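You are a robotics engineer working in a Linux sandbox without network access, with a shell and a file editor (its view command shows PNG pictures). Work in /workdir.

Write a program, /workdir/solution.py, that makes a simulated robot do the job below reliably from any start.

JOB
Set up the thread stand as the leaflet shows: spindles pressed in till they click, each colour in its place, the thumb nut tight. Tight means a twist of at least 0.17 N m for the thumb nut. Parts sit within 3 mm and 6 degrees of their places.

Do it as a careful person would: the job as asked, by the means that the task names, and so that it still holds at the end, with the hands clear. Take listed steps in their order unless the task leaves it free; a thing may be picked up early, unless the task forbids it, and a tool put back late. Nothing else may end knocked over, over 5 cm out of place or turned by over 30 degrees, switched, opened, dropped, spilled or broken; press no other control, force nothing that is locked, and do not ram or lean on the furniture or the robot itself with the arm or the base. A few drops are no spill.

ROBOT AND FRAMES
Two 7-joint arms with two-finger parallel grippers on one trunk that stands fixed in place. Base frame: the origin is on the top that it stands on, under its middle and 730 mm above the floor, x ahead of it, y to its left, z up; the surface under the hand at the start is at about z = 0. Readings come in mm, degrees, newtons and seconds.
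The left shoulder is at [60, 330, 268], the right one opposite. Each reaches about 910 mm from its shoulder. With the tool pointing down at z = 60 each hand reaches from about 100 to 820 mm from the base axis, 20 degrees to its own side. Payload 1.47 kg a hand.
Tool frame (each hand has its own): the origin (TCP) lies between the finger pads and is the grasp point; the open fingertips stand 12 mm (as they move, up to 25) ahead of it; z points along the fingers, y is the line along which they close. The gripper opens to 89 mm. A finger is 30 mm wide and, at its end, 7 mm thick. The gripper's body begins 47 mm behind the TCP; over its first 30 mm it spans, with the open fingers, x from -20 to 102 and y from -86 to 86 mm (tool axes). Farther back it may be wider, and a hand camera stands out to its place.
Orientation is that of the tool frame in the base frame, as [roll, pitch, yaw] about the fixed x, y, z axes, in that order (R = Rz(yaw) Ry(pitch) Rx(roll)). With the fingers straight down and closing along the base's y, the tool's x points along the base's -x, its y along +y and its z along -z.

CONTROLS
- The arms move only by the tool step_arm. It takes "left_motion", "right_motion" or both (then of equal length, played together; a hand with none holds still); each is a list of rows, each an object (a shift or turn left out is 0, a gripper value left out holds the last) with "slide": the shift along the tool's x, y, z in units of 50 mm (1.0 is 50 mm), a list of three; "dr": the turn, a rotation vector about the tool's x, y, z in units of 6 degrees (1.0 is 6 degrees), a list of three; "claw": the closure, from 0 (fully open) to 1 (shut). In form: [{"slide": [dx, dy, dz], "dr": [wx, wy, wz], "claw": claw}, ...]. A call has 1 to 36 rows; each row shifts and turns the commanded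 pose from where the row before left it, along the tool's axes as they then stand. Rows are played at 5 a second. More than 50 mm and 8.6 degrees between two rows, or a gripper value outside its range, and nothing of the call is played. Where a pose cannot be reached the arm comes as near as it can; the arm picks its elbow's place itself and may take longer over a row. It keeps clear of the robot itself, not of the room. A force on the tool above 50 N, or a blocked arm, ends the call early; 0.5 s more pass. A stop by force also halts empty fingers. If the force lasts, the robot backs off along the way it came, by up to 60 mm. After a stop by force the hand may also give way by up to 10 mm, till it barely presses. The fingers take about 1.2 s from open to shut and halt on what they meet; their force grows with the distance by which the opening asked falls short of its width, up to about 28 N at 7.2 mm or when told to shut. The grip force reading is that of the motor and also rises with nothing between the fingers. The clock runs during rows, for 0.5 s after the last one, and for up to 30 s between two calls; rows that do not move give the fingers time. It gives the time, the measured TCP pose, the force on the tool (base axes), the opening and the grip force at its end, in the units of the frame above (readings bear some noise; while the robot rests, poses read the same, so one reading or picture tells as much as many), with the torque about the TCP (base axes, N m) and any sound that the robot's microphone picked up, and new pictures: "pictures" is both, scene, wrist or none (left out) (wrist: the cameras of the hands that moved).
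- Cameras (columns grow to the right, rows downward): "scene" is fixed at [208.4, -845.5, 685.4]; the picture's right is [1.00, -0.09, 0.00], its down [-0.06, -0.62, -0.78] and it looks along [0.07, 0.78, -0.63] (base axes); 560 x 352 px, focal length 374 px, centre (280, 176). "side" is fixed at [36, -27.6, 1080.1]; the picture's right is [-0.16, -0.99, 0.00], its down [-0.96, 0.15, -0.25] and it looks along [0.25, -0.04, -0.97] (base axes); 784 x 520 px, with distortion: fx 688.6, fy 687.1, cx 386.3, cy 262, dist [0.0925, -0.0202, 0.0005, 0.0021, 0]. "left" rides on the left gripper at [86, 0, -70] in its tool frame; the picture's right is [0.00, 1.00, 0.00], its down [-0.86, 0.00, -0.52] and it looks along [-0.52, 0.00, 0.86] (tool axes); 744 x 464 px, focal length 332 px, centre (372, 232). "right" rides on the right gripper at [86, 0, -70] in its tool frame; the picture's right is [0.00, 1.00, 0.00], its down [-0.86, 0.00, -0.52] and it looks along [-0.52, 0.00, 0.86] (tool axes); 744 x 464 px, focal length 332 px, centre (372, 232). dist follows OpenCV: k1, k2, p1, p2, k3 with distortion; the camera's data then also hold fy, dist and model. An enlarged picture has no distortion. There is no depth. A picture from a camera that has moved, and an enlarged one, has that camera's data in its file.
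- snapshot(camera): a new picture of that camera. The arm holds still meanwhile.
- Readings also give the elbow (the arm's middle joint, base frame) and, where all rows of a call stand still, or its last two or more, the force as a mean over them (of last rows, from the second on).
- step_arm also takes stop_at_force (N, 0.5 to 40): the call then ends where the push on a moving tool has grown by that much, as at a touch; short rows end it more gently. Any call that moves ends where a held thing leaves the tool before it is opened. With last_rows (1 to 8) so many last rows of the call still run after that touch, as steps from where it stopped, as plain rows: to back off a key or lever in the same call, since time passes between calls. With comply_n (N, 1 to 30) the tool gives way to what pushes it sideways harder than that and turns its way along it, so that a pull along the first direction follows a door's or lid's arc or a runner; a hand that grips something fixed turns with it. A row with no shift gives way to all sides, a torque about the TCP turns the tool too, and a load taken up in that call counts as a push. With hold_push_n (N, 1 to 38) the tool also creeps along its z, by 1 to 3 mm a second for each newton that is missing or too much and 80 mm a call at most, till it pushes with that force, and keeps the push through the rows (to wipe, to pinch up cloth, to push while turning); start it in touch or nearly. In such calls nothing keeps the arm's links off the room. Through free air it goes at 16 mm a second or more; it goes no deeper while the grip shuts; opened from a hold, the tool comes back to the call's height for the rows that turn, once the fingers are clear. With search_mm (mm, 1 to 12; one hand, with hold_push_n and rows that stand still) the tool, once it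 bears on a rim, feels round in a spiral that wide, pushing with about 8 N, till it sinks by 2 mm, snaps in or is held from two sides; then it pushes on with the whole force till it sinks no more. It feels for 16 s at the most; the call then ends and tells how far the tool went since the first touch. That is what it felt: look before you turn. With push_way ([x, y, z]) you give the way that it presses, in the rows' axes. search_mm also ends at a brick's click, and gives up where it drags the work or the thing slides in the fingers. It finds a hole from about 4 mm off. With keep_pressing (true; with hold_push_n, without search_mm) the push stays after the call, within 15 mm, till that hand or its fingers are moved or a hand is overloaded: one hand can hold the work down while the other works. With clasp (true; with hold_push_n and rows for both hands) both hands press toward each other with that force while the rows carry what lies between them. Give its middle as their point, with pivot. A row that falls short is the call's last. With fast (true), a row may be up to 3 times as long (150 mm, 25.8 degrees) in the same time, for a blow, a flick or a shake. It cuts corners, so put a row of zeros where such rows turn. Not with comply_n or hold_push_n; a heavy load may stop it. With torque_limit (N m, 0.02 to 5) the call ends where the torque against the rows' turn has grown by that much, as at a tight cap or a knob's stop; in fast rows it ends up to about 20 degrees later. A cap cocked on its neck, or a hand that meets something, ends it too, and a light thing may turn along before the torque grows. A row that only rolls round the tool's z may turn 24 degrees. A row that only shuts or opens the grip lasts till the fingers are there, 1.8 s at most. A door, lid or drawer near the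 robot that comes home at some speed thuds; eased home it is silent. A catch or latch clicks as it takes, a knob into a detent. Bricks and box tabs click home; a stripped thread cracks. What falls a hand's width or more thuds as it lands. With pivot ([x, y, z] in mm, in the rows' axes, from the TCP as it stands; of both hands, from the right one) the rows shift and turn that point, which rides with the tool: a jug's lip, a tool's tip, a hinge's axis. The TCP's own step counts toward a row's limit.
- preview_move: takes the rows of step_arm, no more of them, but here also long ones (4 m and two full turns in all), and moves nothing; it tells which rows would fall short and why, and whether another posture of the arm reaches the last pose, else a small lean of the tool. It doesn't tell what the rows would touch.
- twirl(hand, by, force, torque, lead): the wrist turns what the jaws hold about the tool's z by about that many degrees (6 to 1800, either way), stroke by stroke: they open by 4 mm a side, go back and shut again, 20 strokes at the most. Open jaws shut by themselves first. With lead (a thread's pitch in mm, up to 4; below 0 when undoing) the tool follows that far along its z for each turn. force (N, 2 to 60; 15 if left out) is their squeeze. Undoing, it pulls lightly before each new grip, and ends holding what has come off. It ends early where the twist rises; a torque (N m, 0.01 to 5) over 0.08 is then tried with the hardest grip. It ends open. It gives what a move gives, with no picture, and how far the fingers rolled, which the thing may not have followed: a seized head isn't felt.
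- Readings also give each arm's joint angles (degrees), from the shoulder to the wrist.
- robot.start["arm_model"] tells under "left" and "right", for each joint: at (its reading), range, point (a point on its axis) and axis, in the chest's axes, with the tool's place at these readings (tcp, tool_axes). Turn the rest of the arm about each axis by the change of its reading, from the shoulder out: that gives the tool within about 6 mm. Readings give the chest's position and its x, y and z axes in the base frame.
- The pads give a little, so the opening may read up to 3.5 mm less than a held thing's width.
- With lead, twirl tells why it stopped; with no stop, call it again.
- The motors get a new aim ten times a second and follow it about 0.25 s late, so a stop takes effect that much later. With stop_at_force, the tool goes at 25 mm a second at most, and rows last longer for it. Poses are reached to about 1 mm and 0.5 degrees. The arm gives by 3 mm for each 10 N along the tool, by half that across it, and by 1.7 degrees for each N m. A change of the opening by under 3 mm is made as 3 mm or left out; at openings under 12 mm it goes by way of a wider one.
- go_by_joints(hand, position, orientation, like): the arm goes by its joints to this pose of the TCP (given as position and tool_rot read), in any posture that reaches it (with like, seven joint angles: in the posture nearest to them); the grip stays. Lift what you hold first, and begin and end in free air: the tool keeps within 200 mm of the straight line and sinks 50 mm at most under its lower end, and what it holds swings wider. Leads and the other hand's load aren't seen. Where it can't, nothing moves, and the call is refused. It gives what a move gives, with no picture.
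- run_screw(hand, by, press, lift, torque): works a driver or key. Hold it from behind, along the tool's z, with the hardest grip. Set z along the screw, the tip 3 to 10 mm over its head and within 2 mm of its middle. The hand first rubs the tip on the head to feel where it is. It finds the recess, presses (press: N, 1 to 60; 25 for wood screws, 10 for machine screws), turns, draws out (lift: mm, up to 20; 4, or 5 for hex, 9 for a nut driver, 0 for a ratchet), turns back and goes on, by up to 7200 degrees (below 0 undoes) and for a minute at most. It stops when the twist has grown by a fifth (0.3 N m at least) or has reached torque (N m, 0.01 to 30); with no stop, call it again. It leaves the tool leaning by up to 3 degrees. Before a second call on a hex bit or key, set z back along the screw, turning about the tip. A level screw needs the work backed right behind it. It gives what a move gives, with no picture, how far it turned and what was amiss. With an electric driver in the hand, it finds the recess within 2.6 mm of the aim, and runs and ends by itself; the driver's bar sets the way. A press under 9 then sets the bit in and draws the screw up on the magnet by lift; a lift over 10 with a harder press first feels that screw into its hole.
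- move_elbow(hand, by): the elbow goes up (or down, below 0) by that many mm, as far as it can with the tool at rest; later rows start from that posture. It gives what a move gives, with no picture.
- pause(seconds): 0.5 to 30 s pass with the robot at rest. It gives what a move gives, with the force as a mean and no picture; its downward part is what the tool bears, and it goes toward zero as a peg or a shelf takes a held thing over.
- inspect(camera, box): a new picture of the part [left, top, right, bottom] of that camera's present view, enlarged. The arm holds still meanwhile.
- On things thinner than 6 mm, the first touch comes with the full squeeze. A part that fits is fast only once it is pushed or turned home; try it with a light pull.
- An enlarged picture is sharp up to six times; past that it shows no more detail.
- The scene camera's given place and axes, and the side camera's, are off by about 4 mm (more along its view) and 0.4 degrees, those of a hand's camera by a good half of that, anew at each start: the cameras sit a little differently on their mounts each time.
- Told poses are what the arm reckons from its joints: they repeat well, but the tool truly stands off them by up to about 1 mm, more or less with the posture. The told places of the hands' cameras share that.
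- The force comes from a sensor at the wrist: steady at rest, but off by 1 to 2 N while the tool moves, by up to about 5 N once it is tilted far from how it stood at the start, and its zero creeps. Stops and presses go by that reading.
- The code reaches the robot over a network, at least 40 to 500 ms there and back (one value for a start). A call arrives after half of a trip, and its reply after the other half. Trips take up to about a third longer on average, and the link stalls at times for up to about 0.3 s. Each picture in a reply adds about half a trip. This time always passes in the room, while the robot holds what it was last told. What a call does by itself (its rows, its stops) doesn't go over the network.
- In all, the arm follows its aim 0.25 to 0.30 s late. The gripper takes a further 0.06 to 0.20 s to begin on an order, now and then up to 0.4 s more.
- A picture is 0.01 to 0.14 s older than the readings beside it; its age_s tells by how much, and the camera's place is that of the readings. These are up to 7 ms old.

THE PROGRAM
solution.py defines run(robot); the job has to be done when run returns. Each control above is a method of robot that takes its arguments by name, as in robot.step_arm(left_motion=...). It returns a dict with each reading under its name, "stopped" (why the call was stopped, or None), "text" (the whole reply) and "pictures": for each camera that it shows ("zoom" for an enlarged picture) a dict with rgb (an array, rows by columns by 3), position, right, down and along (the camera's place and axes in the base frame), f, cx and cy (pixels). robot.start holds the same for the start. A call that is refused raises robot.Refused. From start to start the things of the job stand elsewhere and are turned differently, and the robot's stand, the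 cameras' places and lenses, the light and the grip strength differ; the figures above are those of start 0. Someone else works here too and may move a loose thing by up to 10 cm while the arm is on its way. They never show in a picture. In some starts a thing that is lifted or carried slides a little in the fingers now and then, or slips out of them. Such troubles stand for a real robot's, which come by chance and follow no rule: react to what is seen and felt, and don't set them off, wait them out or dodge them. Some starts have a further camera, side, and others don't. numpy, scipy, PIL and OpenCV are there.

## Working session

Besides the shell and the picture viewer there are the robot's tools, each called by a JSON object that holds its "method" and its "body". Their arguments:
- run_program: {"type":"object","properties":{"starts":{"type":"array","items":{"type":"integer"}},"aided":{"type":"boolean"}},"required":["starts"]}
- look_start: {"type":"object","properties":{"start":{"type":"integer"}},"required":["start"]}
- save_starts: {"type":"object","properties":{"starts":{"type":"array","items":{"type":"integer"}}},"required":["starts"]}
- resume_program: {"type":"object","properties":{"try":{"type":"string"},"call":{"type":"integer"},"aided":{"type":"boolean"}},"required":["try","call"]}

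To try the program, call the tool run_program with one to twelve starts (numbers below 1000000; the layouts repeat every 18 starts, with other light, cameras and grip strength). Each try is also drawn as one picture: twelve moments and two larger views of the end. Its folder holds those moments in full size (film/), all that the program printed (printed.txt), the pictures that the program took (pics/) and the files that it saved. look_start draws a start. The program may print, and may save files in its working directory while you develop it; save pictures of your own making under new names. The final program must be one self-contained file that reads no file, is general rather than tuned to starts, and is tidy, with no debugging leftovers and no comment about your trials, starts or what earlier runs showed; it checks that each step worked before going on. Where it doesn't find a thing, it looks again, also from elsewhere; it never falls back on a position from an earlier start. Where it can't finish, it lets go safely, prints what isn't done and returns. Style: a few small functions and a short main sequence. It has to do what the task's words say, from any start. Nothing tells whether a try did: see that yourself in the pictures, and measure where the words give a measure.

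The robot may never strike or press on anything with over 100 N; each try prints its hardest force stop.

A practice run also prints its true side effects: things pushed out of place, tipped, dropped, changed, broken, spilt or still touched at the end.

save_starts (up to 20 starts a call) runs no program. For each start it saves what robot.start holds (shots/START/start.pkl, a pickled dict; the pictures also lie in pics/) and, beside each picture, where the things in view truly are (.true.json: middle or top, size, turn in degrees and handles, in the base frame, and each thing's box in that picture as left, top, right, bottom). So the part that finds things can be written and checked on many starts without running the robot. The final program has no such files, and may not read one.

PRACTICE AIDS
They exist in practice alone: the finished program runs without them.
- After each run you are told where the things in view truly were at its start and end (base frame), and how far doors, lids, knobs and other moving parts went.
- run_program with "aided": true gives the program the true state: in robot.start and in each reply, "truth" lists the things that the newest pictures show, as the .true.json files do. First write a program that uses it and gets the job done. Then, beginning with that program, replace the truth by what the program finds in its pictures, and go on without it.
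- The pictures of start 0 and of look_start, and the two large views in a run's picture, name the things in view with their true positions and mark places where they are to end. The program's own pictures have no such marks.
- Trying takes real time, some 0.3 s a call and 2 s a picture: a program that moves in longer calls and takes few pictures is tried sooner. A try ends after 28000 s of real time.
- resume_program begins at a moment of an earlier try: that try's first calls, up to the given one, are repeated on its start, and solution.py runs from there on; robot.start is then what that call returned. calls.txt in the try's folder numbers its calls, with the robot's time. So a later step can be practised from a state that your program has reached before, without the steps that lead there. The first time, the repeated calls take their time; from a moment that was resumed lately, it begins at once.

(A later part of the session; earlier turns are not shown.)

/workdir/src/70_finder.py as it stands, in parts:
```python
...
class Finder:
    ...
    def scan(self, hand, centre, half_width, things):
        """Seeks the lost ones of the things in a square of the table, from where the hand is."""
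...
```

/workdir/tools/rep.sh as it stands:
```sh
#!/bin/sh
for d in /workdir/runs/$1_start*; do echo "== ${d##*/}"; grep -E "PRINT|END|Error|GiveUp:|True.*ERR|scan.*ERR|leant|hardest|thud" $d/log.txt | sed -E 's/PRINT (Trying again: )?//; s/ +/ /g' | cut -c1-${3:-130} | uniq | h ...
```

{"method": "run_program", "body": {"starts": [43,40,53,45,52,46,48,51,37,42,36,41], "aided": true}}

```text
start 43: the program ran to its end; ended at 179 s after 80 calls; force stops 0; side effects: none; picture: runs/015_start43/film.png
truly, at the start (base frame, mm): thread stand base middle [234.0, -90.0, 25.0], turned 134.0 degrees; cone holder middle [135.0, 131.0, 22.0], turned 122.0 degrees; red thread cone middle [271.0, -366.0, 47.0], turned -93.0 degrees; cone holder middle [174.0, 232.0, 25.0], turned -12.0 degrees; yellow thread cone middle [147.0, -276.0, 44.0], turned -172.0 degrees; cone holder middle [308.0, 101.0, 25.0], turned -18.0 degrees; blue thread cone middle [228.0, -283.0, 47.0], turned -173.0 degrees; red bobbin middle [212.0, -350.0, 14.0], turned -95.0 degrees; blue bobbin middle [154.0, -347.0, 10.0], turned 80.0 degrees; mast middle [345.0, 252.0, 107.0], turned -86.0 degrees; thread guide bar middle [370.0, -371.0, 25.0], turned -93.0 degrees; spindle middle [249.0, 261.0, 58.0], turned -86.0 degrees; spindle middle [254.0, 196.0, 58.0], turned -86.0 degrees; spindle middle [258.0, 131.0, 58.0], turned -86.0 degrees; thumb nut middle [203.0, 286.0, 19.0], turned 21.0 degrees; parts board middle [269.0, 197.0, 21.0], turned -86.0 degrees
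truly, at the end (base frame, mm): thread stand base middle [234.0, -90.0, 25.0], turned 134.0 degrees; cone holder middle [135.0, 131.0, 22.0], turned 122.0 degrees; red thread cone middle [271.0, -366.0, 47.0], turned -93.0 degrees; cone holder middle [174.0, 232.0, 25.0], turned -12.0 degrees; yellow thread cone middle [147.0, -276.0, 44.0], turned -172.0 degrees; cone holder middle [308.0, 101.0, 25.0], turned -18.0 degrees; blue thread cone middle [228.0, -283.0, 47.0], turned -173.0 degrees; red bobbin middle [212.0, -350.0, 14.0], turned -95.0 degrees; blue bobbin middle [154.0, -347.0, 10.0], turned 80.0 degrees; mast middle [345.0, 252.0, 107.0], turned -86.0 degrees; thread guide bar middle [370.0, -371.0, 25.0], turned -93.0 degrees; spindle middle [249.0, 261.0, 58.0], turned -86.0 degrees; spindle middle [254.0, 196.0, 58.0], turned -86.0 degrees; spindle middle [258.0, 131.0, 58.0], turned -86.0 degrees; thumb nut middle [203.0, 286.0, 19.0], turned 21.0 degrees; parts board middle [286.0, -367.0, 10.0], turned -93.0 degrees

start 40: the program ran to its end; ended at 1002 s after 461 calls; force stops 0; side effects: none; picture: runs/015_start40/film.png
truly, at the start (base frame, mm): thread stand base middle [196.0, 25.0, 25.0], turned -117.0 degrees; cone holder middle [161.0, 356.0, 25.0], turned 23.0 degrees; red thread cone middle [260.0, -260.0, 47.0], turned -90.0 degrees; cone holder middle [395.0, 267.0, 25.0], turned 144.0 degrees; yellow thread cone middle [155.0, -367.0, 45.0], turned -2.0 degrees; cone holder middle [309.0, 332.0, 25.0], turned 167.0 degrees; blue thread cone middle [166.0, -168.0, 47.0], turned -30.0 degrees; red bobbin middle [219.0, -336.0, 14.0], turned -91.0 degrees; blue bobbin middle [266.0, -337.0, 14.0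], turned 14.0 degrees; mast middle [348.0, 346.0, 107.0], turned -87.0 degrees; thread guide bar middle [360.0, -260.0, 25.0], turned -90.0 degrees; spindle middle [253.0, 356.0, 58.0], turned -87.0 degrees; spindle middle [256.0, 291.0, 58.0], turned -87.0 degrees; spindle middle [259.0, 226.0, 58.0], turned -87.0 degrees; thumb nut middle [312.0, 212.0, 19.0], turned 9.0 degrees; leaflet middle [523.0, 7.0, 133.0], turned -90.0 degrees
truly, at the end (base frame, mm): thread stand base middle [196.0, 25.0, 25.0], turned -117.0 degrees; red thread cone middle [221.0, 97.0, 71.0], turned -43.0 degrees; cone holder middle [187.0, 30.0, 49.0], turned 91.0 degrees; yellow thread cone middle [187.0, 31.0, 71.0], turned 79.0 degrees; cone holder middle [221.0, 96.0, 49.0], turned 125.0 degrees; blue thread cone middle [154.0, -37.0, 71.0], turned -18.0 degrees; red bobbin middle [171.0, 80.0, 26.0], turned 13.0 degrees; blue bobbin middle [137.0, 13.0, 26.0], turned 53.0 degrees; mast middle [233.0, 6.0, 119.0], turned -118.0 degrees; thread guide bar middle [223.0, 11.0, 204.0], turned -118.0 degrees; spindle middle [153.0, -37.0, 70.0], turned -177.0 degrees; spindle middle [187.0, 29.0, 70.0], turned -138.0 degrees; spindle middle [221.0, 96.0, 70.0], turned -102.0 degrees; thumb nut middle [233.0, 6.0, 219.0], turned -49.0 degrees; parts board middle [271.0, 291.0, 21.0], turned -87.0 degrees; parts board middle [275.0, -260.0, 10.0], turned -90.0 degrees

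start 53: the program ran to its end; ended at 972 s after 582 calls; force stops 2, the hardest at 50 N; side effects: none; picture: runs/015_start53/film.png
truly, at the start (base frame, mm): thread stand base middle [199.0, -28.0, 25.0], turned -173.0 degrees; cone holder middle [196.0, 125.0, 17.0], turned 19.0 degrees; red thread cone middle [252.0, -348.0, 47.0], turned -85.0 degrees; cone holder middle [293.0, 252.0, 25.0], turned -112.0 degrees; yellow thread cone middle [186.0, -384.0, 47.0], turned 2.0 degrees; cone holder middle [336.0, 148.0, 25.0], turned -136.0 degrees; blue thread cone middle [245.0, -270.0, 47.0], turned -85.0 degrees; red bobbin middle [151.0, -260.0, 14.0], turned -161.0 degrees; blue bobbin middle [298.0, -283.0, 14.0], turned 174.0 degrees; mast middle [351.0, 299.0, 107.0], turned -91.0 degrees; thread guide bar middle [351.0, -340.0, 25.0], turned -85.0 degrees; spindle middle [255.0, 251.0, 58.0], turned -91.0 degrees; spindle middle [254.0, 186.0, 58.0], turned -91.0 degrees; parts board middle [270.0, 251.0, 21.0], turned -91.0 degrees; parts board middle [266.0, -347.0, 10.0], turned -85.0 degrees
truly, at the end (base frame, mm): thread stand base middle [199.0, -28.0, 25.0], turned -173.0 degrees; cone holder middle [124.0, -27.0, 49.0], turned 41.0 degrees; red thread cone middle [272.0, -8.0, 71.0], turned -128.0 degrees; cone holder middle [272.0, -9.0, 49.0], turned -143.0 degrees; yellow thread cone middle [198.0, -18.0, 71.0], turned 91.0 degrees; cone holder middle [198.0, -19.0, 49.0], turned -161.0 degrees; blue thread cone middle [124.0, -26.0, 71.0], turned -67.0 degrees; red bobbin middle [231.0, 23.0, 26.0], turned -141.0 degrees; blue bobbin middle [156.0, 14.0, 26.0], turned -110.0 degrees; mast middle [204.0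, -70.0, 119.0], turned -173.0 degrees; thread guide bar middle [202.0, -58.0, 205.0], turned -173.0 degrees; spindle middle [198.0, -18.0, 70.0], turned -132.0 degrees; spindle middle [272.0, -9.0, 70.0], turned -101.0 degrees; thumb nut middle [312.0, 420.0, 11.0], turned -55.0 degrees; parts board middle [266.0, -347.0, 10.0], turned -85.0 degrees; parts board middle [270.0, 251.0, 21.0], turned -91.0 degrees

start 45: the program ran to its end; ended at 657 s after 278 calls; force stops 0; side effects: none; picture: runs/015_start45/film.png
truly, at the start (base frame, mm): thread stand base middle [239.0, -95.0, 25.0], turned -18.0 degrees; cone holder middle [158.0, 235.0, 25.0], turned 6.0 degrees; red thread cone middle [260.0, -360.0, 47.0], turned -90.0 degrees; cone holder middle [230.0, 191.0, 25.0], turned 99.0 degrees; yellow thread cone middle [260.0, -438.0, 47.0], turned -90.0 degrees; cone holder middle [147.0, 96.0, 21.0], turned -110.0 degrees; blue thread cone middle [259.0, -235.0, 44.0], turned -111.0 degrees; red bobbin middle [152.0, -367.0, 14.0], turned -4.0 degrees; blue bobbin middle [137.0, -434.0, 6.0], turned 112.0 degrees; mast middle [361.0, 235.0, 107.0], turned -88.0 degrees; thread guide bar middle [360.0, -360.0, 25.0], turned -90.0 degrees; spindle middle [266.0, 247.0, 58.0], turned -88.0 degrees; spindle middle [268.0, 182.0, 58.0], turned -88.0 degrees; spindle middle [270.0, 117.0, 58.0], turned -88.0 degrees; thumb nut middle [326.0, 235.0, 19.0], turned 161.0 degrees; leaflet middle [530.0, -85.0, 133.0], turned -90.0 degrees
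truly, at the end (base frame, mm): thread stand base middle [239.0, -95.0, 25.0], turned -18.0 degrees; cone holder middle [158.0, 235.0, 25.0], turned 6.0 degrees; red thread cone middle [260.0, -360.0, 47.0], turned -90.0 degrees; cone holder middle [230.0, 191.0, 25.0], turned 99.0 degrees; yellow thread cone middle [260.0, -438.0, 47.0], turned -90.0 degrees; cone holder middle [147.0, 96.0, 21.0], turned -110.0 degrees; blue thread cone middle [259.0, -235.0, 44.0], turned -111.0 degrees; red bobbin middle [152.0, -367.0, 14.0], turned -4.0 degrees; blue bobbin middle [137.0, -434.0, 6.0], turned 112.0 degrees; mast middle [361.0, 235.0, 107.0], turned -88.0 degrees; thread guide bar middle [360.0, -360.0, 25.0], turned -90.0 degrees; spindle middle [266.0, 247.0, 58.0], turned -88.0 degrees; spindle middle [268.0, 182.0, 58.0], turned -88.0 degrees; spindle middle [270.0, 117.0, 58.0], turned -88.0 degrees; thumb nut middle [326.0, 235.0, 19.0], turned 161.0 degrees; parts board middle [275.0, -360.0, 10.0], turned -90.0 degrees

start 52: the program ran to its end; ended at 991 s after 448 calls; force stops 0; side effects: none; picture: runs/015_start52/film.png
truly, at the start (base frame, mm): thread stand base middle [267.0, 6.0, 25.0], turned 27.0 degrees; cone holder middle [399.0, 237.0, 25.0], turned 177.0 degrees; red thread cone middle [350.0, -276.0, 47.0], turned -98.0 degrees; cone holder middle [235.0, 240.0, 21.0], turned -163.0 degrees; yellow thread cone middle [373.0, -360.0, 47.0], turned -94.0 degrees; cone holder middle [468.0, 170.0, 21.0], turned 26.0 degrees; blue thread cone middle [346.0, -181.0, 47.0], turned -52.0 degrees; red bobbin middle [288.0, -341.0, 14.0], turned -14.0 degrees; blue bobbin middle [232.0, -223.0, 10.0], turned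 87.0 degrees; mast middle [455.0, 340.0, 107.0], turned -90.0 degrees; thread guide bar middle [449.0, -290.0, 25.0], turned -98.0 degrees; spindle middle [360.0, 355.0, 58.0], turned -90.0 degrees; spindle middle [360.0, 290.0, 58.0], turned -90.0 degrees; spindle middle [360.0, 225.0, 58.0], turned -90.0 degrees; thumb nut middle [424.0, 382.0, 19.0], turned -91.0 degrees; leaflet middle [631.0, 30.0, 133.0], turned -91.0 degrees
truly, at the end (base frame, mm): thread stand base middle [267.0, 6.0, 25.0], turned 27.0 degrees; cone holder middle [205.0, -36.0, 49.0], turned 102.0 degrees; red thread cone middle [205.0, -35.0, 71.0], turned -45.0 degrees; cone holder middle [338.0, 31.0, 49.0], turned 170.0 degrees; yellow thread cone middle [272.0, -3.0, 71.0], turned -29.0 degrees; cone holder middle [272.0, -3.0, 49.0], turned 17.0 degrees; blue thread cone middle [339.0, 32.0, 71.0], turned -33.0 degrees; red bobbin middle [255.0, -52.0, 26.0], turned 38.0 degrees; blue bobbin middle [322.0, -18.0, 26.0], turned 164.0 degrees; mast middle [248.0, 44.0, 119.0], turned -154.0 degrees; thread guide bar middle [253.0, 33.0, 204.0], turned 26.0 degrees; spindle middle [338.0, 31.0, 70.0], turned -145.0 degrees; spindle middle [271.0, -3.0, 70.0], turned -137.0 degrees; spindle middle [204.0, -36.0, 70.0], turned -137.0 degrees; thumb nut middle [248.0, 44.0, 219.0], turned -176.0 degrees; parts board middle [375.0, 290.0, 21.0], turned -90.0 degrees

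start 46: the program ran to its end; ended at 841 s after 419 calls; force stops 0; side effects: none; picture: runs/015_start46/film.png
truly, at the start (base frame, mm): thread stand base middle [371.0, -85.0, 25.0], turned -160.0 degrees; cone holder middle [234.0, 127.0, 22.0], turned -104.0 degrees; red thread cone middle [275.0, -251.0, 47.0], turned -178.0 degrees; cone holder middle [454.0, 181.0, 25.0], turned -57.0 degrees; yellow thread cone middle [375.0, -357.0, 47.0], turned 96.0 degrees; cone holder middle [507.0, 283.0, 22.0], turned 90.0 degrees; blue thread cone middle [254.0, -431.0, 47.0], turned -90.0 degrees; red bobbin middle [244.0, -346.0, 14.0], turned 36.0 degrees; blue bobbin middle [313.0, -352.0, 14.0], turned 39.0 degrees; mast middle [450.0, 258.0, 107.0], turned -91.0 degrees; thread guide bar middle [443.0, -371.0, 25.0], turned -95.0 degrees; spindle middle [355.0, 274.0, 58.0], turned -91.0 degrees; spindle middle [354.0, 209.0, 58.0], turned -91.0 degrees; spindle middle [353.0, 144.0, 58.0], turned -91.0 degrees; thumb nut middle [438.0, 107.0, 19.0], turned 129.0 degrees; parts board middle [369.0, 209.0, 21.0], turned -91.0 degrees
truly, at the end (base frame, mm): thread stand base middle [371.0, -85.0, 25.0], turned -160.0 degrees; cone holder middle [368.0, -76.0, 49.0], turned -122.0 degrees; red thread cone middle [439.0, -48.0, 71.0], turned -161.0 degrees; cone holder middle [298.0, -102.0, 49.0], turned -74.0 degrees; yellow thread cone middle [368.0, -75.0, 71.0], turned 132.0 degrees; cone holder middle [438.0, -49.0, 49.0], turned 47.0 degrees; blue thread cone middle [298.0, -100.0, 71.0], turned -20.0 degrees; red bobbin middle [390.0, -28.0, 26.0], turned 4.0 degrees; blue bobbin middle [320.0, -54.0, 26.0], turned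 -180.0 degrees; mast middle [386.0, -125.0, 119.0], turned -161.0 degrees; thread guide bar middle [382.0, -114.0, 204.0], turned -162.0 degrees; spindle middle [297.0, -102.0, 70.0], turned -162.0 degrees; spindle middle [368.0, -76.0, 70.0], turned -127.0 degrees; spindle middle [438.0, -50.0, 70.0], turned -101.0 degrees; thumb nut middle [386.0, -125.0, 219.0], turned 95.0 degrees; parts board middle [358.0, -364.0, 10.0], turned -95.0 degrees

start 48: the program ran to its end; ended at 889 s after 456 calls; force stops 2, the hardest at 69 N; side effects: none; picture: runs/015_start48/film.png
truly, at the start (base frame, mm): thread stand base middle [266.0, -128.0, 25.0], turned -156.0 degrees; cone holder middle [471.0, 93.0, 22.0], turned -143.0 degrees; red thread cone middle [259.0, -334.0, 47.0], turned -73.0 degrees; cone holder middle [373.0, 65.0, 25.0], turned 44.0 degrees; yellow thread cone middle [362.0, -503.0, 47.0], turned -96.0 degrees; cone holder middle [362.0, 175.0, 25.0], turned -100.0 degrees; blue thread cone middle [361.0, -333.0, 47.0], turned -80.0 degrees; red bobbin middle [285.0, -497.0, 14.0], turned -59.0 degrees; blue bobbin middle [256.0, -449.0, 14.0], turned 153.0 degrees; mast middle [376.0, 226.0, 107.0], turned -72.0 degrees; thread guide bar middle [442.0, -425.0, 25.0], turned -86.0 degrees; spindle middle [281.0, 211.0, 58.0], turned -72.0 degrees; spindle middle [301.0, 149.0, 58.0], turned -72.0 degrees; spindle middle [321.0, 88.0, 58.0], turned -72.0 degrees; thumb nut middle [513.0, 174.0, 11.0], turned -171.0 degrees; parts board middle [315.0, 154.0, 21.0], turned -72.0 degrees
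truly, at the end (base frame, mm): thread stand base middle [266.0, -128.0, 25.0], turned -156.0 degrees; cone holder middle [262.0, -119.0, 49.0], turned -165.0 degrees; red thread cone middle [331.0, -86.0, 71.0], turned -130.0 degrees; cone holder middle [330.0, -87.0, 49.0], turned 41.0 degrees; yellow thread cone middle [262.0, -118.0, 71.0], turned -26.0 degrees; cone holder middle [194.0, -149.0, 49.0], turned 130.0 degrees; blue thread cone middle [194.0, -148.0, 71.0], turned -24.0 degrees; red bobbin middle [281.0, -69.0, 26.0], turned 83.0 degrees; blue bobbin middle [212.0, -100.0, 26.0], turned -60.0 degrees; mast middle [283.0, -166.0, 119.0], turned -156.0 degrees; thread guide bar middle [278.0, -155.0, 204.0], turned -157.0 degrees; spindle middle [193.0, -149.0, 70.0], turned -116.0 degrees; spindle middle [262.0, -119.0, 70.0], turned -98.0 degrees; spindle middle [330.0, -88.0, 70.0], turned -95.0 degrees; thumb nut middle [283.0, -166.0, 219.0], turned 138.0 degrees; parts board middle [358.0, -431.0, 10.0], turned -86.0 degrees

start 51: the program ran to its end; ended at 54 s after 33 calls; force stops 0; side effects: none; picture: runs/015_start51/film.png
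truly, at the start (base frame, mm): thread stand base middle [282.0, 14.0, 25.0], turned 179.0 degrees; cone holder middle [271.0, 236.0, 25.0], turned -30.0 degrees; red thread cone middle [337.0, -128.0, 47.0], turned 176.0 degrees; cone holder middle [462.0, 423.0, 22.0], turned -165.0 degrees; yellow thread cone middle [188.0, -303.0, 44.0], turned -6.0 degrees; cone holder middle [185.0, 411.0, 21.0], turned -124.0 degrees; blue thread cone middle [250.0, -124.0, 47.0], turned -145.0 degrees; red bobbin middle [464.0, -186.0, 6.0], turned 11.0 degrees; blue bobbin middle [346.0, -259.0, 14.0], turned -86.0 degrees; mast middle [405.0, 390.0, 107.0], turned -90.0 degrees; thread guide bar middle [410.0, -210.0, 25.0], turned -90.0 degrees; spindle middle [310.0, 405.0, 58.0], turned -90.0 degrees; spindle middle [310.0, 340.0, 58.0], turned -90.0 degrees; spindle middle [310.0, 275.0, 58.0], turned -90.0 degrees; thumb nut middle [441.0, 258.0, 19.0], turned 108.0 degrees; leaflet middle [580.0, 65.0, 133.0], turned -90.0 degrees
truly, at the end (base frame, mm): thread stand base middle [282.0, 14.0, 25.0], turned 179.0 degrees; cone holder middle [271.0, 236.0, 25.0], turned -30.0 degrees; red thread cone middle [337.0, -128.0, 47.0], turned 176.0 degrees; cone holder middle [462.0, 423.0, 22.0], turned -165.0 degrees; yellow thread cone middle [188.0, -303.0, 44.0], turned -6.0 degrees; cone holder middle [185.0, 411.0, 21.0], turned -124.0 degrees; blue thread cone middle [250.0, -124.0, 47.0], turned -145.0 degrees; red bobbin middle [464.0, -186.0, 6.0], turned 11.0 degrees; blue bobbin middle [346.0, -259.0, 14.0], turned -86.0 degrees; mast middle [405.0, 390.0, 107.0], turned -90.0 degrees; thread guide bar middle [410.0, -210.0, 25.0], turned -90.0 degrees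; spindle middle [310.0, 405.0, 58.0], turned -90.0 degrees; spindle middle [310.0, 340.0, 58.0], turned -90.0 degrees; spindle middle [310.0, 275.0, 58.0], turned -90.0 degrees; thumb nut middle [441.0, 258.0, 19.0], turned 108.0 degrees; parts board middle [325.0, 340.0, 21.0], turned -90.0 degrees

start 37: the program ran to its end; ended at 950 s after 418 calls; force stops 0; side effects: none; picture: runs/015_start37/film.png
truly, at the start (base frame, mm): thread stand base middle [291.0, -27.0, 25.0], turned -21.0 degrees; cone holder middle [456.0, 231.0, 25.0], turned -146.0 degrees; red thread cone middle [382.0, -231.0, 47.0], turned 160.0 degrees; cone holder middle [237.0, 226.0, 23.0], turned 25.0 degrees; yellow thread cone middle [249.0, -408.0, 44.0], turned -93.0 degrees; cone holder middle [308.0, 229.0, 25.0], turned 18.0 degrees; blue thread cone middle [234.0, -226.0, 44.0], turned -103.0 degrees; red bobbin middle [389.0, -315.0, 14.0], turned 57.0 degrees; blue bobbin middle [305.0, -290.0, 14.0], turned -77.0 degrees; mast middle [447.0, 273.0, 107.0], turned -85.0 degrees; thread guide bar middle [461.0, -300.0, 25.0], turned -83.0 degrees; spindle middle [352.0, 280.0, 58.0], turned -85.0 degrees; spindle middle [357.0, 216.0, 58.0], turned -85.0 degrees; spindle middle [362.0, 151.0, 58.0], turned -85.0 degrees; thumb nut middle [307.0, 300.0, 19.0], turned -1.0 degrees; parts board middle [372.0, 217.0, 21.0], turned -85.0 degrees
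truly, at the end (base frame, mm): thread stand base middle [291.0, -27.0, 25.0], turned -21.0 degrees; cone holder middle [358.0, -64.0, 49.0], turned -136.0 degrees; red thread cone middle [218.0, -9.0, 71.0], turned -155.0 degrees; cone holder middle [218.0, -10.0, 49.0], turned 32.0 degrees; yellow thread cone middle [289.0, -35.0, 71.0], turned -3.0 degrees; cone holder middle [288.0, -36.0, 49.0], turned -24.0 degrees; blue thread cone middle [357.0, -64.0, 71.0], turned -64.0 degrees; red bobbin middle [240.0, -57.0, 26.0], turned 81.0 degrees; blue bobbin middle [310.0, -84.0, 26.0], turned -23.0 degrees; mast middle [306.0, 12.0, 119.0], turned -112.0 degrees; thread guide bar middle [302.0, 1.0, 204.0], turned -23.0 degrees; spindle middle [358.0, -64.0, 70.0], turned -105.0 degrees; spindle middle [288.0, -37.0, 70.0], turned -118.0 degrees; spindle middle [218.0, -10.0, 70.0], turned -117.0 degrees; thumb nut middle [306.0, 12.0, 219.0], turned -64.0 degrees; parts board middle [372.0, 217.0, 21.0], turned -85.0 degrees

start 42: the program ran to its end; ended at 971 s after 470 calls; force stops 0; side effects: none; picture: runs/015_start42/film.png
truly, at the start (base frame, mm): thread stand base middle [358.0, -35.0, 25.0], turned -169.0 degrees; cone holder middle [233.0, 247.0, 21.0], turned 90.0 degrees; red thread cone middle [305.0, -415.0, 47.0], turned -171.0 degrees; cone holder middle [412.0, 190.0, 25.0], turned -74.0 degrees; yellow thread cone middle [407.0, -373.0, 47.0], turned 11.0 degrees; cone holder middle [438.0, 281.0, 25.0], turned 170.0 degrees; blue thread cone middle [405.0, -259.0, 47.0], turned -61.0 degrees; red bobbin middle [237.0, -415.0, 6.0], turned 76.0 degrees; blue bobbin middle [317.0, -290.0, 14.0], turned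 114.0 degrees; mast middle [453.0, 240.0, 107.0], turned -91.0 degrees; thread guide bar middle [473.0, -363.0, 25.0], turned -91.0 degrees; spindle middle [358.0, 256.0, 58.0], turned -91.0 degrees; spindle middle [358.0, 191.0, 58.0], turned -91.0 degrees; spindle middle [357.0, 126.0, 58.0], turned -91.0 degrees; thumb nut middle [432.0, 104.0, 19.0], turned 59.0 degrees; leaflet middle [630.0, -85.0, 133.0], turned -90.0 degrees
truly, at the end (base frame, mm): thread stand base middle [358.0, -35.0, 25.0], turned -169.0 degrees; cone holder middle [357.0, -25.0, 49.0], turned 26.0 degrees; red thread cone middle [431.0, -10.0, 71.0], turned -105.0 degrees; cone holder middle [283.0, -40.0, 49.0], turned -142.0 degrees; yellow thread cone middle [357.0, -25.0, 71.0], turned 64.0 degrees; cone holder middle [430.0, -12.0, 49.0], turned -138.0 degrees; blue thread cone middle [283.0, -39.0, 71.0], turned -24.0 degrees; red bobbin middle [386.0, 18.0, 26.0], turned -172.0 degrees; blue bobbin middle [312.0, 4.0, 26.0], turned -162.0 degrees; mast middle [366.0, -77.0, 119.0], turned -169.0 degrees; thread guide bar middle [364.0, -65.0, 204.0], turned -171.0 degrees; spindle middle [283.0, -40.0, 70.0], turned -157.0 degrees; spindle middle [356.0, -26.0, 70.0], turned -119.0 degrees; spindle middle [430.0, -11.0, 70.0], turned -100.0 degrees; thumb nut middle [366.0, -77.0, 219.0], turned 30.0 degrees; parts board middle [389.0, -361.0, 10.0], turned -91.0 degrees

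start 36: the program ran to its end; ended at 1013 s after 425 calls; force stops 0; side effects: none; picture: runs/015_start36/film.png
truly, at the start (base frame, mm): thread stand base middle [315.0, -98.0, 25.0], turned 9.0 degrees; cone holder middle [374.0, 68.0, 21.0], turned -92.0 degrees; red thread cone middle [321.0, -353.0, 47.0], turned 18.0 degrees; cone holder middle [424.0, 161.0, 25.0], turned 49.0 degrees; yellow thread cone middle [307.0, -447.0, 47.0], turned -84.0 degrees; cone holder middle [247.0, 234.0, 25.0], turned -112.0 degrees; blue thread cone middle [189.0, -266.0, 45.0], turned -175.0 degrees; red bobbin middle [188.0, -436.0, 11.0], turned 166.0 degrees; blue bobbin middle [278.0, -280.0, 14.0], turned 57.0 degrees; mast middle [405.0, 240.0, 107.0], turned -90.0 degrees; thread guide bar middle [397.0, -359.0, 25.0], turned -84.0 degrees; spindle middle [310.0, 255.0, 58.0], turned -90.0 degrees; spindle middle [310.0, 190.0, 58.0], turned -90.0 degrees; spindle middle [310.0, 125.0, 58.0], turned -90.0 degrees; thumb nut middle [362.0, 287.0, 19.0], turned -64.0 degrees; parts board middle [325.0, 190.0, 21.0], turned -90.0 degrees
truly, at the end (base frame, mm): thread stand base middle [315.0, -98.0, 25.0], turned 9.0 degrees; cone holder middle [242.0, -120.0, 49.0], turned -113.0 degrees; red thread cone middle [243.0, -121.0, 71.0], turned 69.0 degrees; cone holder middle [317.0, -107.0, 49.0], turned 12.0 degrees; yellow thread cone middle [318.0, -107.0, 71.0], turned -13.0 degrees; cone holder middle [391.0, -96.0, 49.0], turned -135.0 degrees; blue thread cone middle [392.0, -96.0, 71.0], turned -151.0 degrees; red bobbin middle [285.0, -150.0, 26.0], turned -108.0 degrees; blue bobbin middle [360.0, -139.0, 26.0],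 turned -23.0 degrees; mast middle [308.0, -56.0, 119.0], turned -172.0 degrees; thread guide bar middle [310.0, -67.0, 204.0], turned 8.0 degrees; spindle middle [391.0, -96.0, 70.0], turned -107.0 degrees; spindle middle [317.0, -108.0, 70.0], turned -117.0 degrees; spindle middle [242.0, -119.0, 70.0], turned -122.0 degrees; thumb nut middle [308.0, -56.0, 219.0], turned -126.0 degrees; parts board middle [313.0, -368.0, 10.0], turned -84.0 degrees

start 41: the program ran to its end; ended at 985 s after 454 calls; force stops 1, the hardest at 50 N; side effects: none; picture: runs/015_start41/film.png
truly, at the start (base frame, mm): thread stand base middle [308.0, -30.0, 25.0], turned -8.0 degrees; cone holder middle [433.0, 223.0, 25.0], turned 175.0 degrees; red thread cone middle [321.0, -337.0, 47.0], turned -115.0 degrees; cone holder middle [448.0, 172.0, 22.0], turned -13.0 degrees; yellow thread cone middle [309.0, -421.0, 47.0], turned -84.0 degrees; cone holder middle [207.0, 270.0, 25.0], turned -56.0 degrees; blue thread cone middle [282.0, -242.0, 47.0], turned 34.0 degrees; red bobbin middle [194.0, -349.0, 14.0], turned 33.0 degrees; blue bobbin middle [238.0, -340.0, 14.0], turned -102.0 degrees; mast middle [394.0, 246.0, 107.0], turned -92.0 degrees; thread guide bar middle [399.0, -333.0, 25.0], turned -84.0 degrees; spindle middle [300.0, 265.0, 58.0], turned -92.0 degrees; spindle middle [297.0, 201.0, 58.0], turned -92.0 degrees; spindle middle [295.0, 136.0, 58.0], turned -92.0 degrees; thumb nut middle [410.0, 109.0, 19.0], turned -30.0 degrees; leaflet middle [580.0, -85.0, 133.0], turned -90.0 degrees
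truly, at the end (base frame, mm): thread stand base middle [307.0, -30.0, 25.0], turned -8.0 degrees; cone holder middle [306.0, -39.0, 49.0], turned 140.0 degrees; red thread cone middle [232.0, -28.0, 71.0], turned -49.0 degrees; cone holder middle [232.0, -30.0, 49.0], turned -150.0 degrees; yellow thread cone middle [306.0, -39.0, 71.0], turned -7.0 degrees; cone holder middle [381.0, -50.0, 49.0], turned -84.0 degrees; blue thread cone middle [381.0, -49.0, 71.0], turned 56.0 degrees; red bobbin middle [264.0, -71.0, 26.0], turned 73.0 degrees; blue bobbin middle [338.0, -81.0, 26.0], turned 4.0 degrees; mast middle [313.0, 12.0, 119.0], turned -98.0 degrees; thread guide bar middle [312.0, 0.0, 204.0], turned -10.0 degrees; spindle middle [380.0, -50.0, 70.0], turned -106.0 degrees; spindle middle [306.0, -40.0, 70.0], turned -127.0 degrees; spindle middle [232.0, -30.0, 70.0], turned -113.0 degrees; thumb nut middle [313.0, 12.0, 219.0], turned -63.0 degrees; parts board middle [315.0, -342.0, 10.0], turned -84.0 degrees
```

```bash
cd /workdir && tools/rep.sh 015 12 150
```

```text
== 015_start36
 38.9 scan rack [325.2 189.6 0.9] t0.1 y-0 ERR [ 12.2 557.6 11.9] tilt 0
1009.4 The thread stand is set up.
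1012.9 END cpu 159.37
== 015_start37
 33.7 scan rack [370.4 220.4 -0.5] t0.0 y5 ERR [ -6.6 531.3 10.5] tilt 0
 946.6 The thread stand is set up.
 949.8 END cpu 155.10
== 015_start40
 19.8 scan stand [195.8 29.5 0.4] t0.1 y-117 ERR [-0.3 4.5 2.4] tilt 0
 19.8 scan tray [ 275.1 -257.2 0.6] t0.0 y-0 ERR [ 4.1 -548.2 -10.4] tilt 0
 774.5 the thumb nut is not where it was.
 997.9 The thread stand is set up.
1002.4 END cpu 257.27
== 015_start41
 29.6 scan rack [312.3 199.9 -1.2] t0.1 y-2 ERR [ -2.7 541.9 9.8] tilt 0
 254.4 step_arm right 2 {'hold_push_n': 4, 'search_mm': 3, 'push_way': [0.25881904510252074, 0.0016858577439761158, 0.9659243551002771]} [336.9 -83.3 
 255.8 step_arm right 6 {'stop_at_force': 4} [337.3 -82.8 48.2] F [0.1 0.1 0.5] T [-0.02, 0.05, 0.0] o 19.60 stops so far: 1, the hardest at 50 N | st
 257.4 step_arm right 1 [337.3 -82.8 48.2] F [0.3 0.1 0.2] T [0.01, 0.06, -0.01] o 27.60 stops so far: 1, the hardest at 50 N
 258.9 step_arm right 4 [337.4 -83. 85.3] F [ 0.5 0.5 -0.1] T [-0.07, 0.08, -0.02] o 27.60 stops so far: 1, the hardest at 50 N
 263.9 go_by_joints right 0 [ 305.6 -502. 380.2] F [-0.2 0. 0.2] T [0.02, -0.01, 0.01] o 27.60 [-35. -44. 0. 132. 0. 80. -0.] stops so far: 1, the har
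 265.8 step_arm left 1 [356.6 371.7 379.9] F [-0.1 -0.3 -0.2] T [0.06, -0.02, 0.01] o 15.60 stops so far: 1, the hardest at 50 N
 267.4 go_by_joints left 0 [294.2 134.5 157.3] F [-0.4 -0.2 0. ] T [0.03, -0.05, 0.01] o 15.60 [ 9. -32. 30. 155. 19. 55. -18.] stops so far: 1, the h
 270.8 step_arm left 1 [294. 136.7 142.3] F [-0.4 -0.2 -0.4] T [0.04, -0.05, 0.02] o 15.60 stops so far: 1, the hardest at 50 N
 273.5 step_arm left 10 {'stop_at_force': 5} [294.5 136. 104.6] F [ 0. -0.3 -0.1] T [0.05, 0.01, 0.01] o 15.60 stops so far: 1, the hardest at 50 N
 274.7 step_arm left 1 [294.4 136. 104.4] F [-0.2 -0.2 0. ] T [0.05, -0.03, 0.02] o 8.00 stops so far: 1, the hardest at 50 N
 276.6 step_arm left 6 [294. 135.8 150. ] F [-0.1 -0.3 -0.7] T [0.05, -0.01, 0.02] o 8.00 stops so far: 1, the hardest at 50 N
== 015_start42
 22.0 scan tray [ 385.4 -361.6 -0.5] t0.0 y-1 ERR [-3.6 -0.6 -0.5] tilt 0
 30.2 scan rack [370.6 190.7 -1.5] t0.1 y-0 ERR [-18.4 551.7 9.5] tilt 0
 180.5 the red bobbin slipped out of the fingers.
 967.7 The thread stand is set up.
 971.4 END cpu 205.95
== 015_start43
 32.0 scan rack [267.7 198.3 -1.2] t0.0 y4 ERR [-18.3 565.3 9.8] tilt 0
 178.4 the left hand has no free way to [ 213. -350. 72.].
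 178.4 Giving up: too many tries have failed. Not fitted: red bobbin, blue bobbin, left spindle, middle spindle, right spindle, left cone holder, midd
 178.4 END cpu 1124.11
== 015_start45
 28.5 scan rack [279.1 182.8 -0.2] t0.1 y2 ERR [ 4.2 542.8 10.8] tilt 0
 174.1 the red bobbin is not between the fingers.
 211.7 the red bobbin is not between the fingers.
 249.0 the red bobbin is not between the fingers.
 280.0 the red bobbin is not between the fingers.
 314.7 the red bobbin is not between the fingers.
 347.3 the red bobbin is not between the fingers.
 381.5 the red bobbin is not between the fingers.
 419.9 the red bobbin is not between the fingers.
 453.2 the red bobbin is not between the fingers.
 487.3 the red bobbin is not between the fingers.
 513.8 go_by_joints was refused: it found no way there; nothing moved.
== 015_start46
 20.8 scan stand [368.8 -81.4 -0.8] t0.0 y-160 ERR [-2.2 3.6 1.2] tilt 0
 20.8 scan tray [ 355.5 -359.8 -1. ] t0.0 y-5 ERR [-2.5 4.2 -1. ] tilt 0
 29.1 scan rack [370.9 210.3 -1.1] t0.0 y-1 ERR [ 12.9 574.3 9.9] tilt 0
 837.6 The thread stand is set up.
 840.7 END cpu 157.47
== 015_start48
 20.9 scan stand [ 263.4 -125.5 0.7] t0.0 y-156 ERR [-2.6 2.5 2.7] tilt 0
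 28.4 scan rack [311.9 150.5 -0.5] t0.0 y18 ERR [-46.1 581.5 10.5] tilt 0
 177.4 step_arm right 2 {'hold_push_n': 4, 'search_mm': 3, 'push_way': [-0.001745328365898309, -1.22514845490862e-16, 0.9999984769132878]} [278.8 -62.
 178.4 step_arm right 5 {'stop_at_force': 4} [279. -62.7 45.5] F [0.1 0.3 0.1] T [-0.03, 0.02, 0.01] o 19.60 stops so far: 2, the hardest at 69 N | st
 179.4 step_arm right 1 [279. -62.7 45.4] F [-0.1 0.1 -0.2] T [-0.01, -0.03, 0.0] o 27.60 stops so far: 2, the hardest at 69 N
 180.8 step_arm right 4 [278.7 -62.6 81.6] F [-0.1 -0.4 -0.7] T [0.05, 0.0, 0.0] o 27.60 stops so far: 2, the hardest at 69 N
 186.2 go_by_joints right 0 [278.5 -63.2 126.5] F [-0.1 0.3 -0.4] T [-0.05, -0.02, -0.01] o 27.60 [ 51. -15. 0. 151. 0. 44. -56.] stops so far: 2, the
 188.5 go_by_joints right 0 [ 261. -453. 126.8] F [ 0.3 0. -0.6] T [-0.01, 0.05, 0.01] o 27.60 [-31. -43. 0. 170. 0. 53. 3.] stops so far: 2, the hard
 189.7 go_by_joints right 0 [ 261.1 -452.5 69.6] F [ 0. 0. -0.1] T [0.0, 0.0, 0.0] o 27.60 [-31. -31. 0. 175. 0. 36. 3.] stops so far: 2, the hardest 
 192.1 step_arm right 1 [ 260.9 -452.8 54.5] F [-0.1 0.2 -0.4] T [-0.02, -0.03, 0.0] o 27.60 stops so far: 2, the hardest at 69 N
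 193.7 step_arm right 5 {'stop_at_force': 5} [ 261.1 -452.5 34.8] F [-0.3 0. 0. ] T [0.0, -0.04, 0.0] o 27.60 stops so far: 2, the hardest at 69 N
 194.9 step_arm right 1 [ 261. -452.5 34.8] F [-0.2 0. 0. ] T [0.0, -0.03, 0.0] o 20.80 stops so far: 2, the hardest at 69 N
== 015_start51
 24.9 scan tray [ 324. -210.7 0.1] t0.0 y-0 ERR [ -1. -550.7 -10.9] tilt 0
 50.9 Giving up: the rack is nowhere to be seen. Not fitted: red bobbin, blue bobbin, left spindle, middle spindle, right spindle, left cone holder, m
 50.9 END cpu 18.66
== 015_start52
 23.9 scan tray [ 363.4 -277.5 -0.8] t0.0 y-8 ERR [ -11.6 -567.5 -11.8] tilt 0
 224.9 go_by_joints was refused: it found no way there; nothing moved.
 248.3 the blue bobbin is not where it was left.
 984.5 The thread stand is set up.
 990.7 END cpu 166.27
== 015_start53
 28.0 scan rack [271.5 250.5 -0.8] t0.0 y-1 ERR [ 5.4 597.5 10.2] tilt 0
 237.9 step_arm right 2 {'hold_push_n': 4, 'search_mm': 3, 'push_way': [0.0034906514152237326, -0.005235931932136362, 0.9999801999887296]} [156.1 20.3
 239.0 step_arm right 6 {'stop_at_force': 4} [156. 20.6 45.5] F [-0.1 0.1 0.6] T [-0.02, -0.03, -0.01] o 19.20 stops so far: 2, the hardest at 50 N | 
 240.6 step_arm right 1 [156. 20.4 45.1] F [-0.2 -0.2 0.3] T [0.02, -0.04, 0.0] o 27.60 stops so far: 2, the hardest at 50 N
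 242.0 step_arm right 4 [156. 20.1 82.6] F [ 0.1 -0.3 0.5] T [0.05, 0.01, -0.01] o 27.60 stops so far: 2, the hardest at 50 N
 247.3 go_by_joints right 0 [ 305. -502.2 380.1] F [ 0.1 -0.3 0.1] T [0.04, 0.01, 0.01] o 27.60 [-35. -44. 0. 132. 0. 80. -0.] stops so far: 2, the ha
 249.3 step_arm left 1 [349.5 407.5 379.6] F [0.2 0.2 0. ] T [-0.02, 0.03, 0.0] o 15.60 stops so far: 2, the hardest at 50 N
 250.8 go_by_joints left 0 [254.3 185.6 156.5] F [0.3 0. 0.1] T [0.0, 0.06, 0.0] o 15.60 [ 6. -50. 30. 164. 25. 64. -28.] stops so far: 2, the hardest
 254.3 step_arm left 1 [253.9 186.3 141.3] F [ 0.2 -0.1 0.2] T [0.01, 0.05, 0.01] o 15.60 stops so far: 2, the hardest at 50 N
 256.9 step_arm left 10 {'stop_at_force': 5} [253.8 186. 103.4] F [ 0.2 -0.1 0.3] T [0.01, 0.05, 0.01] o 15.60 stops so far: 2, the hardest at 50 N
 258.3 step_arm left 1 [253.8 186. 103.4] F [ 0.1 -0.2 0.1] T [0.0, 0.04, 0.01] o 7.90 stops so far: 2, the hardest at 50 N
 260.1 step_arm left 6 [253.6 186.3 148.4] F [ 0.3 -0.1 -0.7] T [0.01, 0.05, 0.01] o 7.90 stops so far: 2, the hardest at 50 N
```

```bash
cd /workdir && cat > tools/rep.sh <<'EOF'
#!/bin/sh
for d in /workdir/runs/$1_start*; do echo "== ${d##*/}"; grep -E "PRINT|END|Error|True.*ERR|scan.*ERR|leant|thud|search_mm|above 50|blocked|hardest press" $d/log.txt | grep -vE "(scan|confirm) (rack|tray|stand)|is set up" | sed -E "s/PRINT (Trying again: )?//; s/\{'hold_push_n.*\}/SEARCH/; s/ F \[.* o [0-9.]+//; s/Not fitted: ([a-z ]*).*/\1/; s/ +/ /g" | cut -c1-${3:-130} | uniq -f1 -c | sed -E 's/^ +1 //; s/^ +/x/' | head -${2:-16}; done
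EOF
cat > tools/lg.sh <<'EOF'
#!/bin/sh
# lg.sh RUNDIR t0 t1 [width]
awk -v a=$2 -v b=$3 '$1+0>=a && $1+0<=b' /workdir/runs/$1/log.txt | sed -E "s/ +/ /g; s/'push_way': \[[^]]*\]//; s/stops so far[^|]*\|?//; s/step_arm/S/; s/go_by_joints/J/; s/\{'stop_at_force': ([0-9.]+)\}/f\1/; s/ \((left|right) hand\)//" | cut -c1-${4:-200}
EOF
chmod +x tools/*.sh; tools/lg.sh 015_start48 160 182 330; tools/lg.sh 015_start41 243 260 330
```

```text
 160.6 S right 6 [ 290.8 -500.3 80.4] F [ 0.1 0.4 -0.6] T [-0.07, 0.02, 0.0] o 20.00 
 162.7 J right 0 [ 290.9 -500.3 125.4] F [ 0. 0.1 -0.3] T [-0.04, 0.0, -0.01] o 20.00 [-36. -28. 0. 162. 0. 46. -7.] 
 165.2 J right 0 [278.3 -61.6 125.4] F [ 0. 0.3 -0.5] T [-0.05, 0.0, 0.0] o 19.60 [ 51. -15. 0. 151. 0. 44. -56.] 
 166.2 J right 0 [278.5 -62.4 77.7] F [-0.1 -0.1 -0.6] T [-0.01, -0.01, 0.0] o 19.60 [ 51. -8. 0. 153. 0. 35. -56.] 
 167.3 fit 80 measure_load BOBBIN ag 0.89 [281. -69.9 52.8] t0.3 y-156 moved [ 0.3 -0.6 1.8] turned [ 0.2 -0. 0. ] 0.3s
 167.3 fit 81 measure_load BOBBIN ag 0.89 [280.9 -69.5 53.1] t0.8 y-156 moved [ 0.2 -0.3 2.1] turned [0.6 0.1 0. ] 0.3s
 167.3 fit 82 measure_load BOBBIN ag 0.91 [280.9 -69.3 53.2] t0.9 y-156 moved [ 0.2 -0.1 2.2] turned [0.7 0.1 0. ] 0.5s
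 167.3 fit 83 measure_hosts STAND ag 0.70 [ 265.7 -127.6 0.5] t0.1 y-156 moved [-0.2 -0.2 0.3] turned [ 0. 0. -0.1] 0.7s
 170.4 S right 2 [278.6 -61.3 70.1] F [ 0.2 0.4 -0.3] T [-0.06, 0.03, -0.02] o 19.60 
 171.4 S right 2 f4 [278.5 -62.1 63.6] F [ 0. 0. -0.4] T [-0.01, 0.0, -0.01] o 19.60 
 173.6 S right 10 f3.5 [278.7 -62.4 58.4] F [-0.2 -0.2 0. ] T [-0.03, -0.01, -0.01] o 19.60 stopped in row 9: FORCE
 173.6 lower red bobbin (8, 1, 3.5) False [-0.1 0.6 12.6]
 177.4 S right 2 {'hold_push_n': 4, 'search_mm': 3, } [278.8 -62.8 45.5] F [ 0.2 0.1 -0.4] T [-0.02, 0.02, 0.01] o 19.60 the right tool went since the first touch: [0.0, -0.5, -12.8] |  stopped in row 2: the force on the tool passed its limit at 69 N (the readings are from after the stop)
 177.4 lower red bobbin (12, 4, 6) True [-0. 1. -0.3]
 178.4 S right 5 f4 [279. -62.7 45.5] F [0.1 0.3 0.1] T [-0.03, 0.02, 0.01] o 19.60  stopped in row 3: the force on the tool passed its limit at 50 N (the readings are from after the stop)
 178.4 lower red bobbin (-5, 1, 4) False [-0.2 1. -0.3]
 179.4 S right 1 [279. -62.7 45.4] F [-0.1 0.1 -0.2] T [-0.01, -0.03, 0.0] o 27.60 
 180.8 S right 4 [278.7 -62.6 81.6] F [-0.1 -0.4 -0.7] T [0.05, 0.0, 0.0] o 27.60 
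 181.9 fit 84 confirm BOBBIN ag 0.90 [281.2 -69. 20.4] t0.2 y-156 moved [ 0.5 0.4 -0.1] turned [ 0. -0.1 -0.1] 0.3s
 181.9 fit 85 confirm BOBBIN ag 0.91 [281.3 -69.2 20.2] t0.0 y-156 moved [-0. 1.1 -0. ] turned [-0.2 0.1 -0. ] 0.3s
 181.9 confirm red bobbin True [281.3 -69.3 20. ] t0.0 y-156 err [ 0.3 -0.3 -0.2] tilt 0 offset [-0.6 0.2 -0.6] t0.1 y-7
 181.9 PLAN blue bobbin [ 255.5 -448.8 8. ] t0.0 y180 1.7s right pitch 0 [-7. -0. 27.1] w 21 costs 1.60 0.01 [-31. -31. 0. 175. 0. 36. 3.]
 244.9 S right 2 [338. -83.9 72.1] F [0.3 0.3 0. ] T [-0.03, 0.07, -0.01] o 19.60 
 246.2 S right 3 f4 [337.2 -83.2 66.2] F [0.3 0.3 0.1] T [-0.03, 0.06, 0.0] o 19.60 
 248.5 S right 11 f3.5 [337.6 -83.6 61.3] F [ 0.6 0. -0.2] T [0.0, 0.05, -0.02] o 19.60 stopped in row 8: FORCE
 248.5 lower blue bobbin (8, 1, 3.5) False [-0.1 -0.3 13.2]
 254.4 S right 2 {'hold_push_n': 4, 'search_mm': 3, } [336.9 -83.3 48.2] F [0.6 0.3 0.1] T [-0.06, 0.02, 0.0] o 19.60 the right tool went since the first touch: [-1.1, 0.1, 0.0] |  stopped in row 2: the force on the tool passed its limit at 50 N (the readings are from after the stop)
 254.4 lower blue bobbin (12, 4, 6) True [-0.8 -0.3 0.1]
 255.8 S right 6 f4 [337.3 -82.8 48.2] F [0.1 0.1 0.5] T [-0.02, 0.05, 0.0] o 19.60  stopped in row 4: FORCE
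 255.8 lower blue bobbin (-5, 1, 4) False [-0.5 0.3 0. ]
 257.4 S right 1 [337.3 -82.8 48.2] F [0.3 0.1 0.2] T [0.01, 0.06, -0.01] o 27.60 
 258.9 S right 4 [337.4 -83. 85.3] F [ 0.5 0.5 -0.1] T [-0.07, 0.08, -0.02] o 27.60 
```

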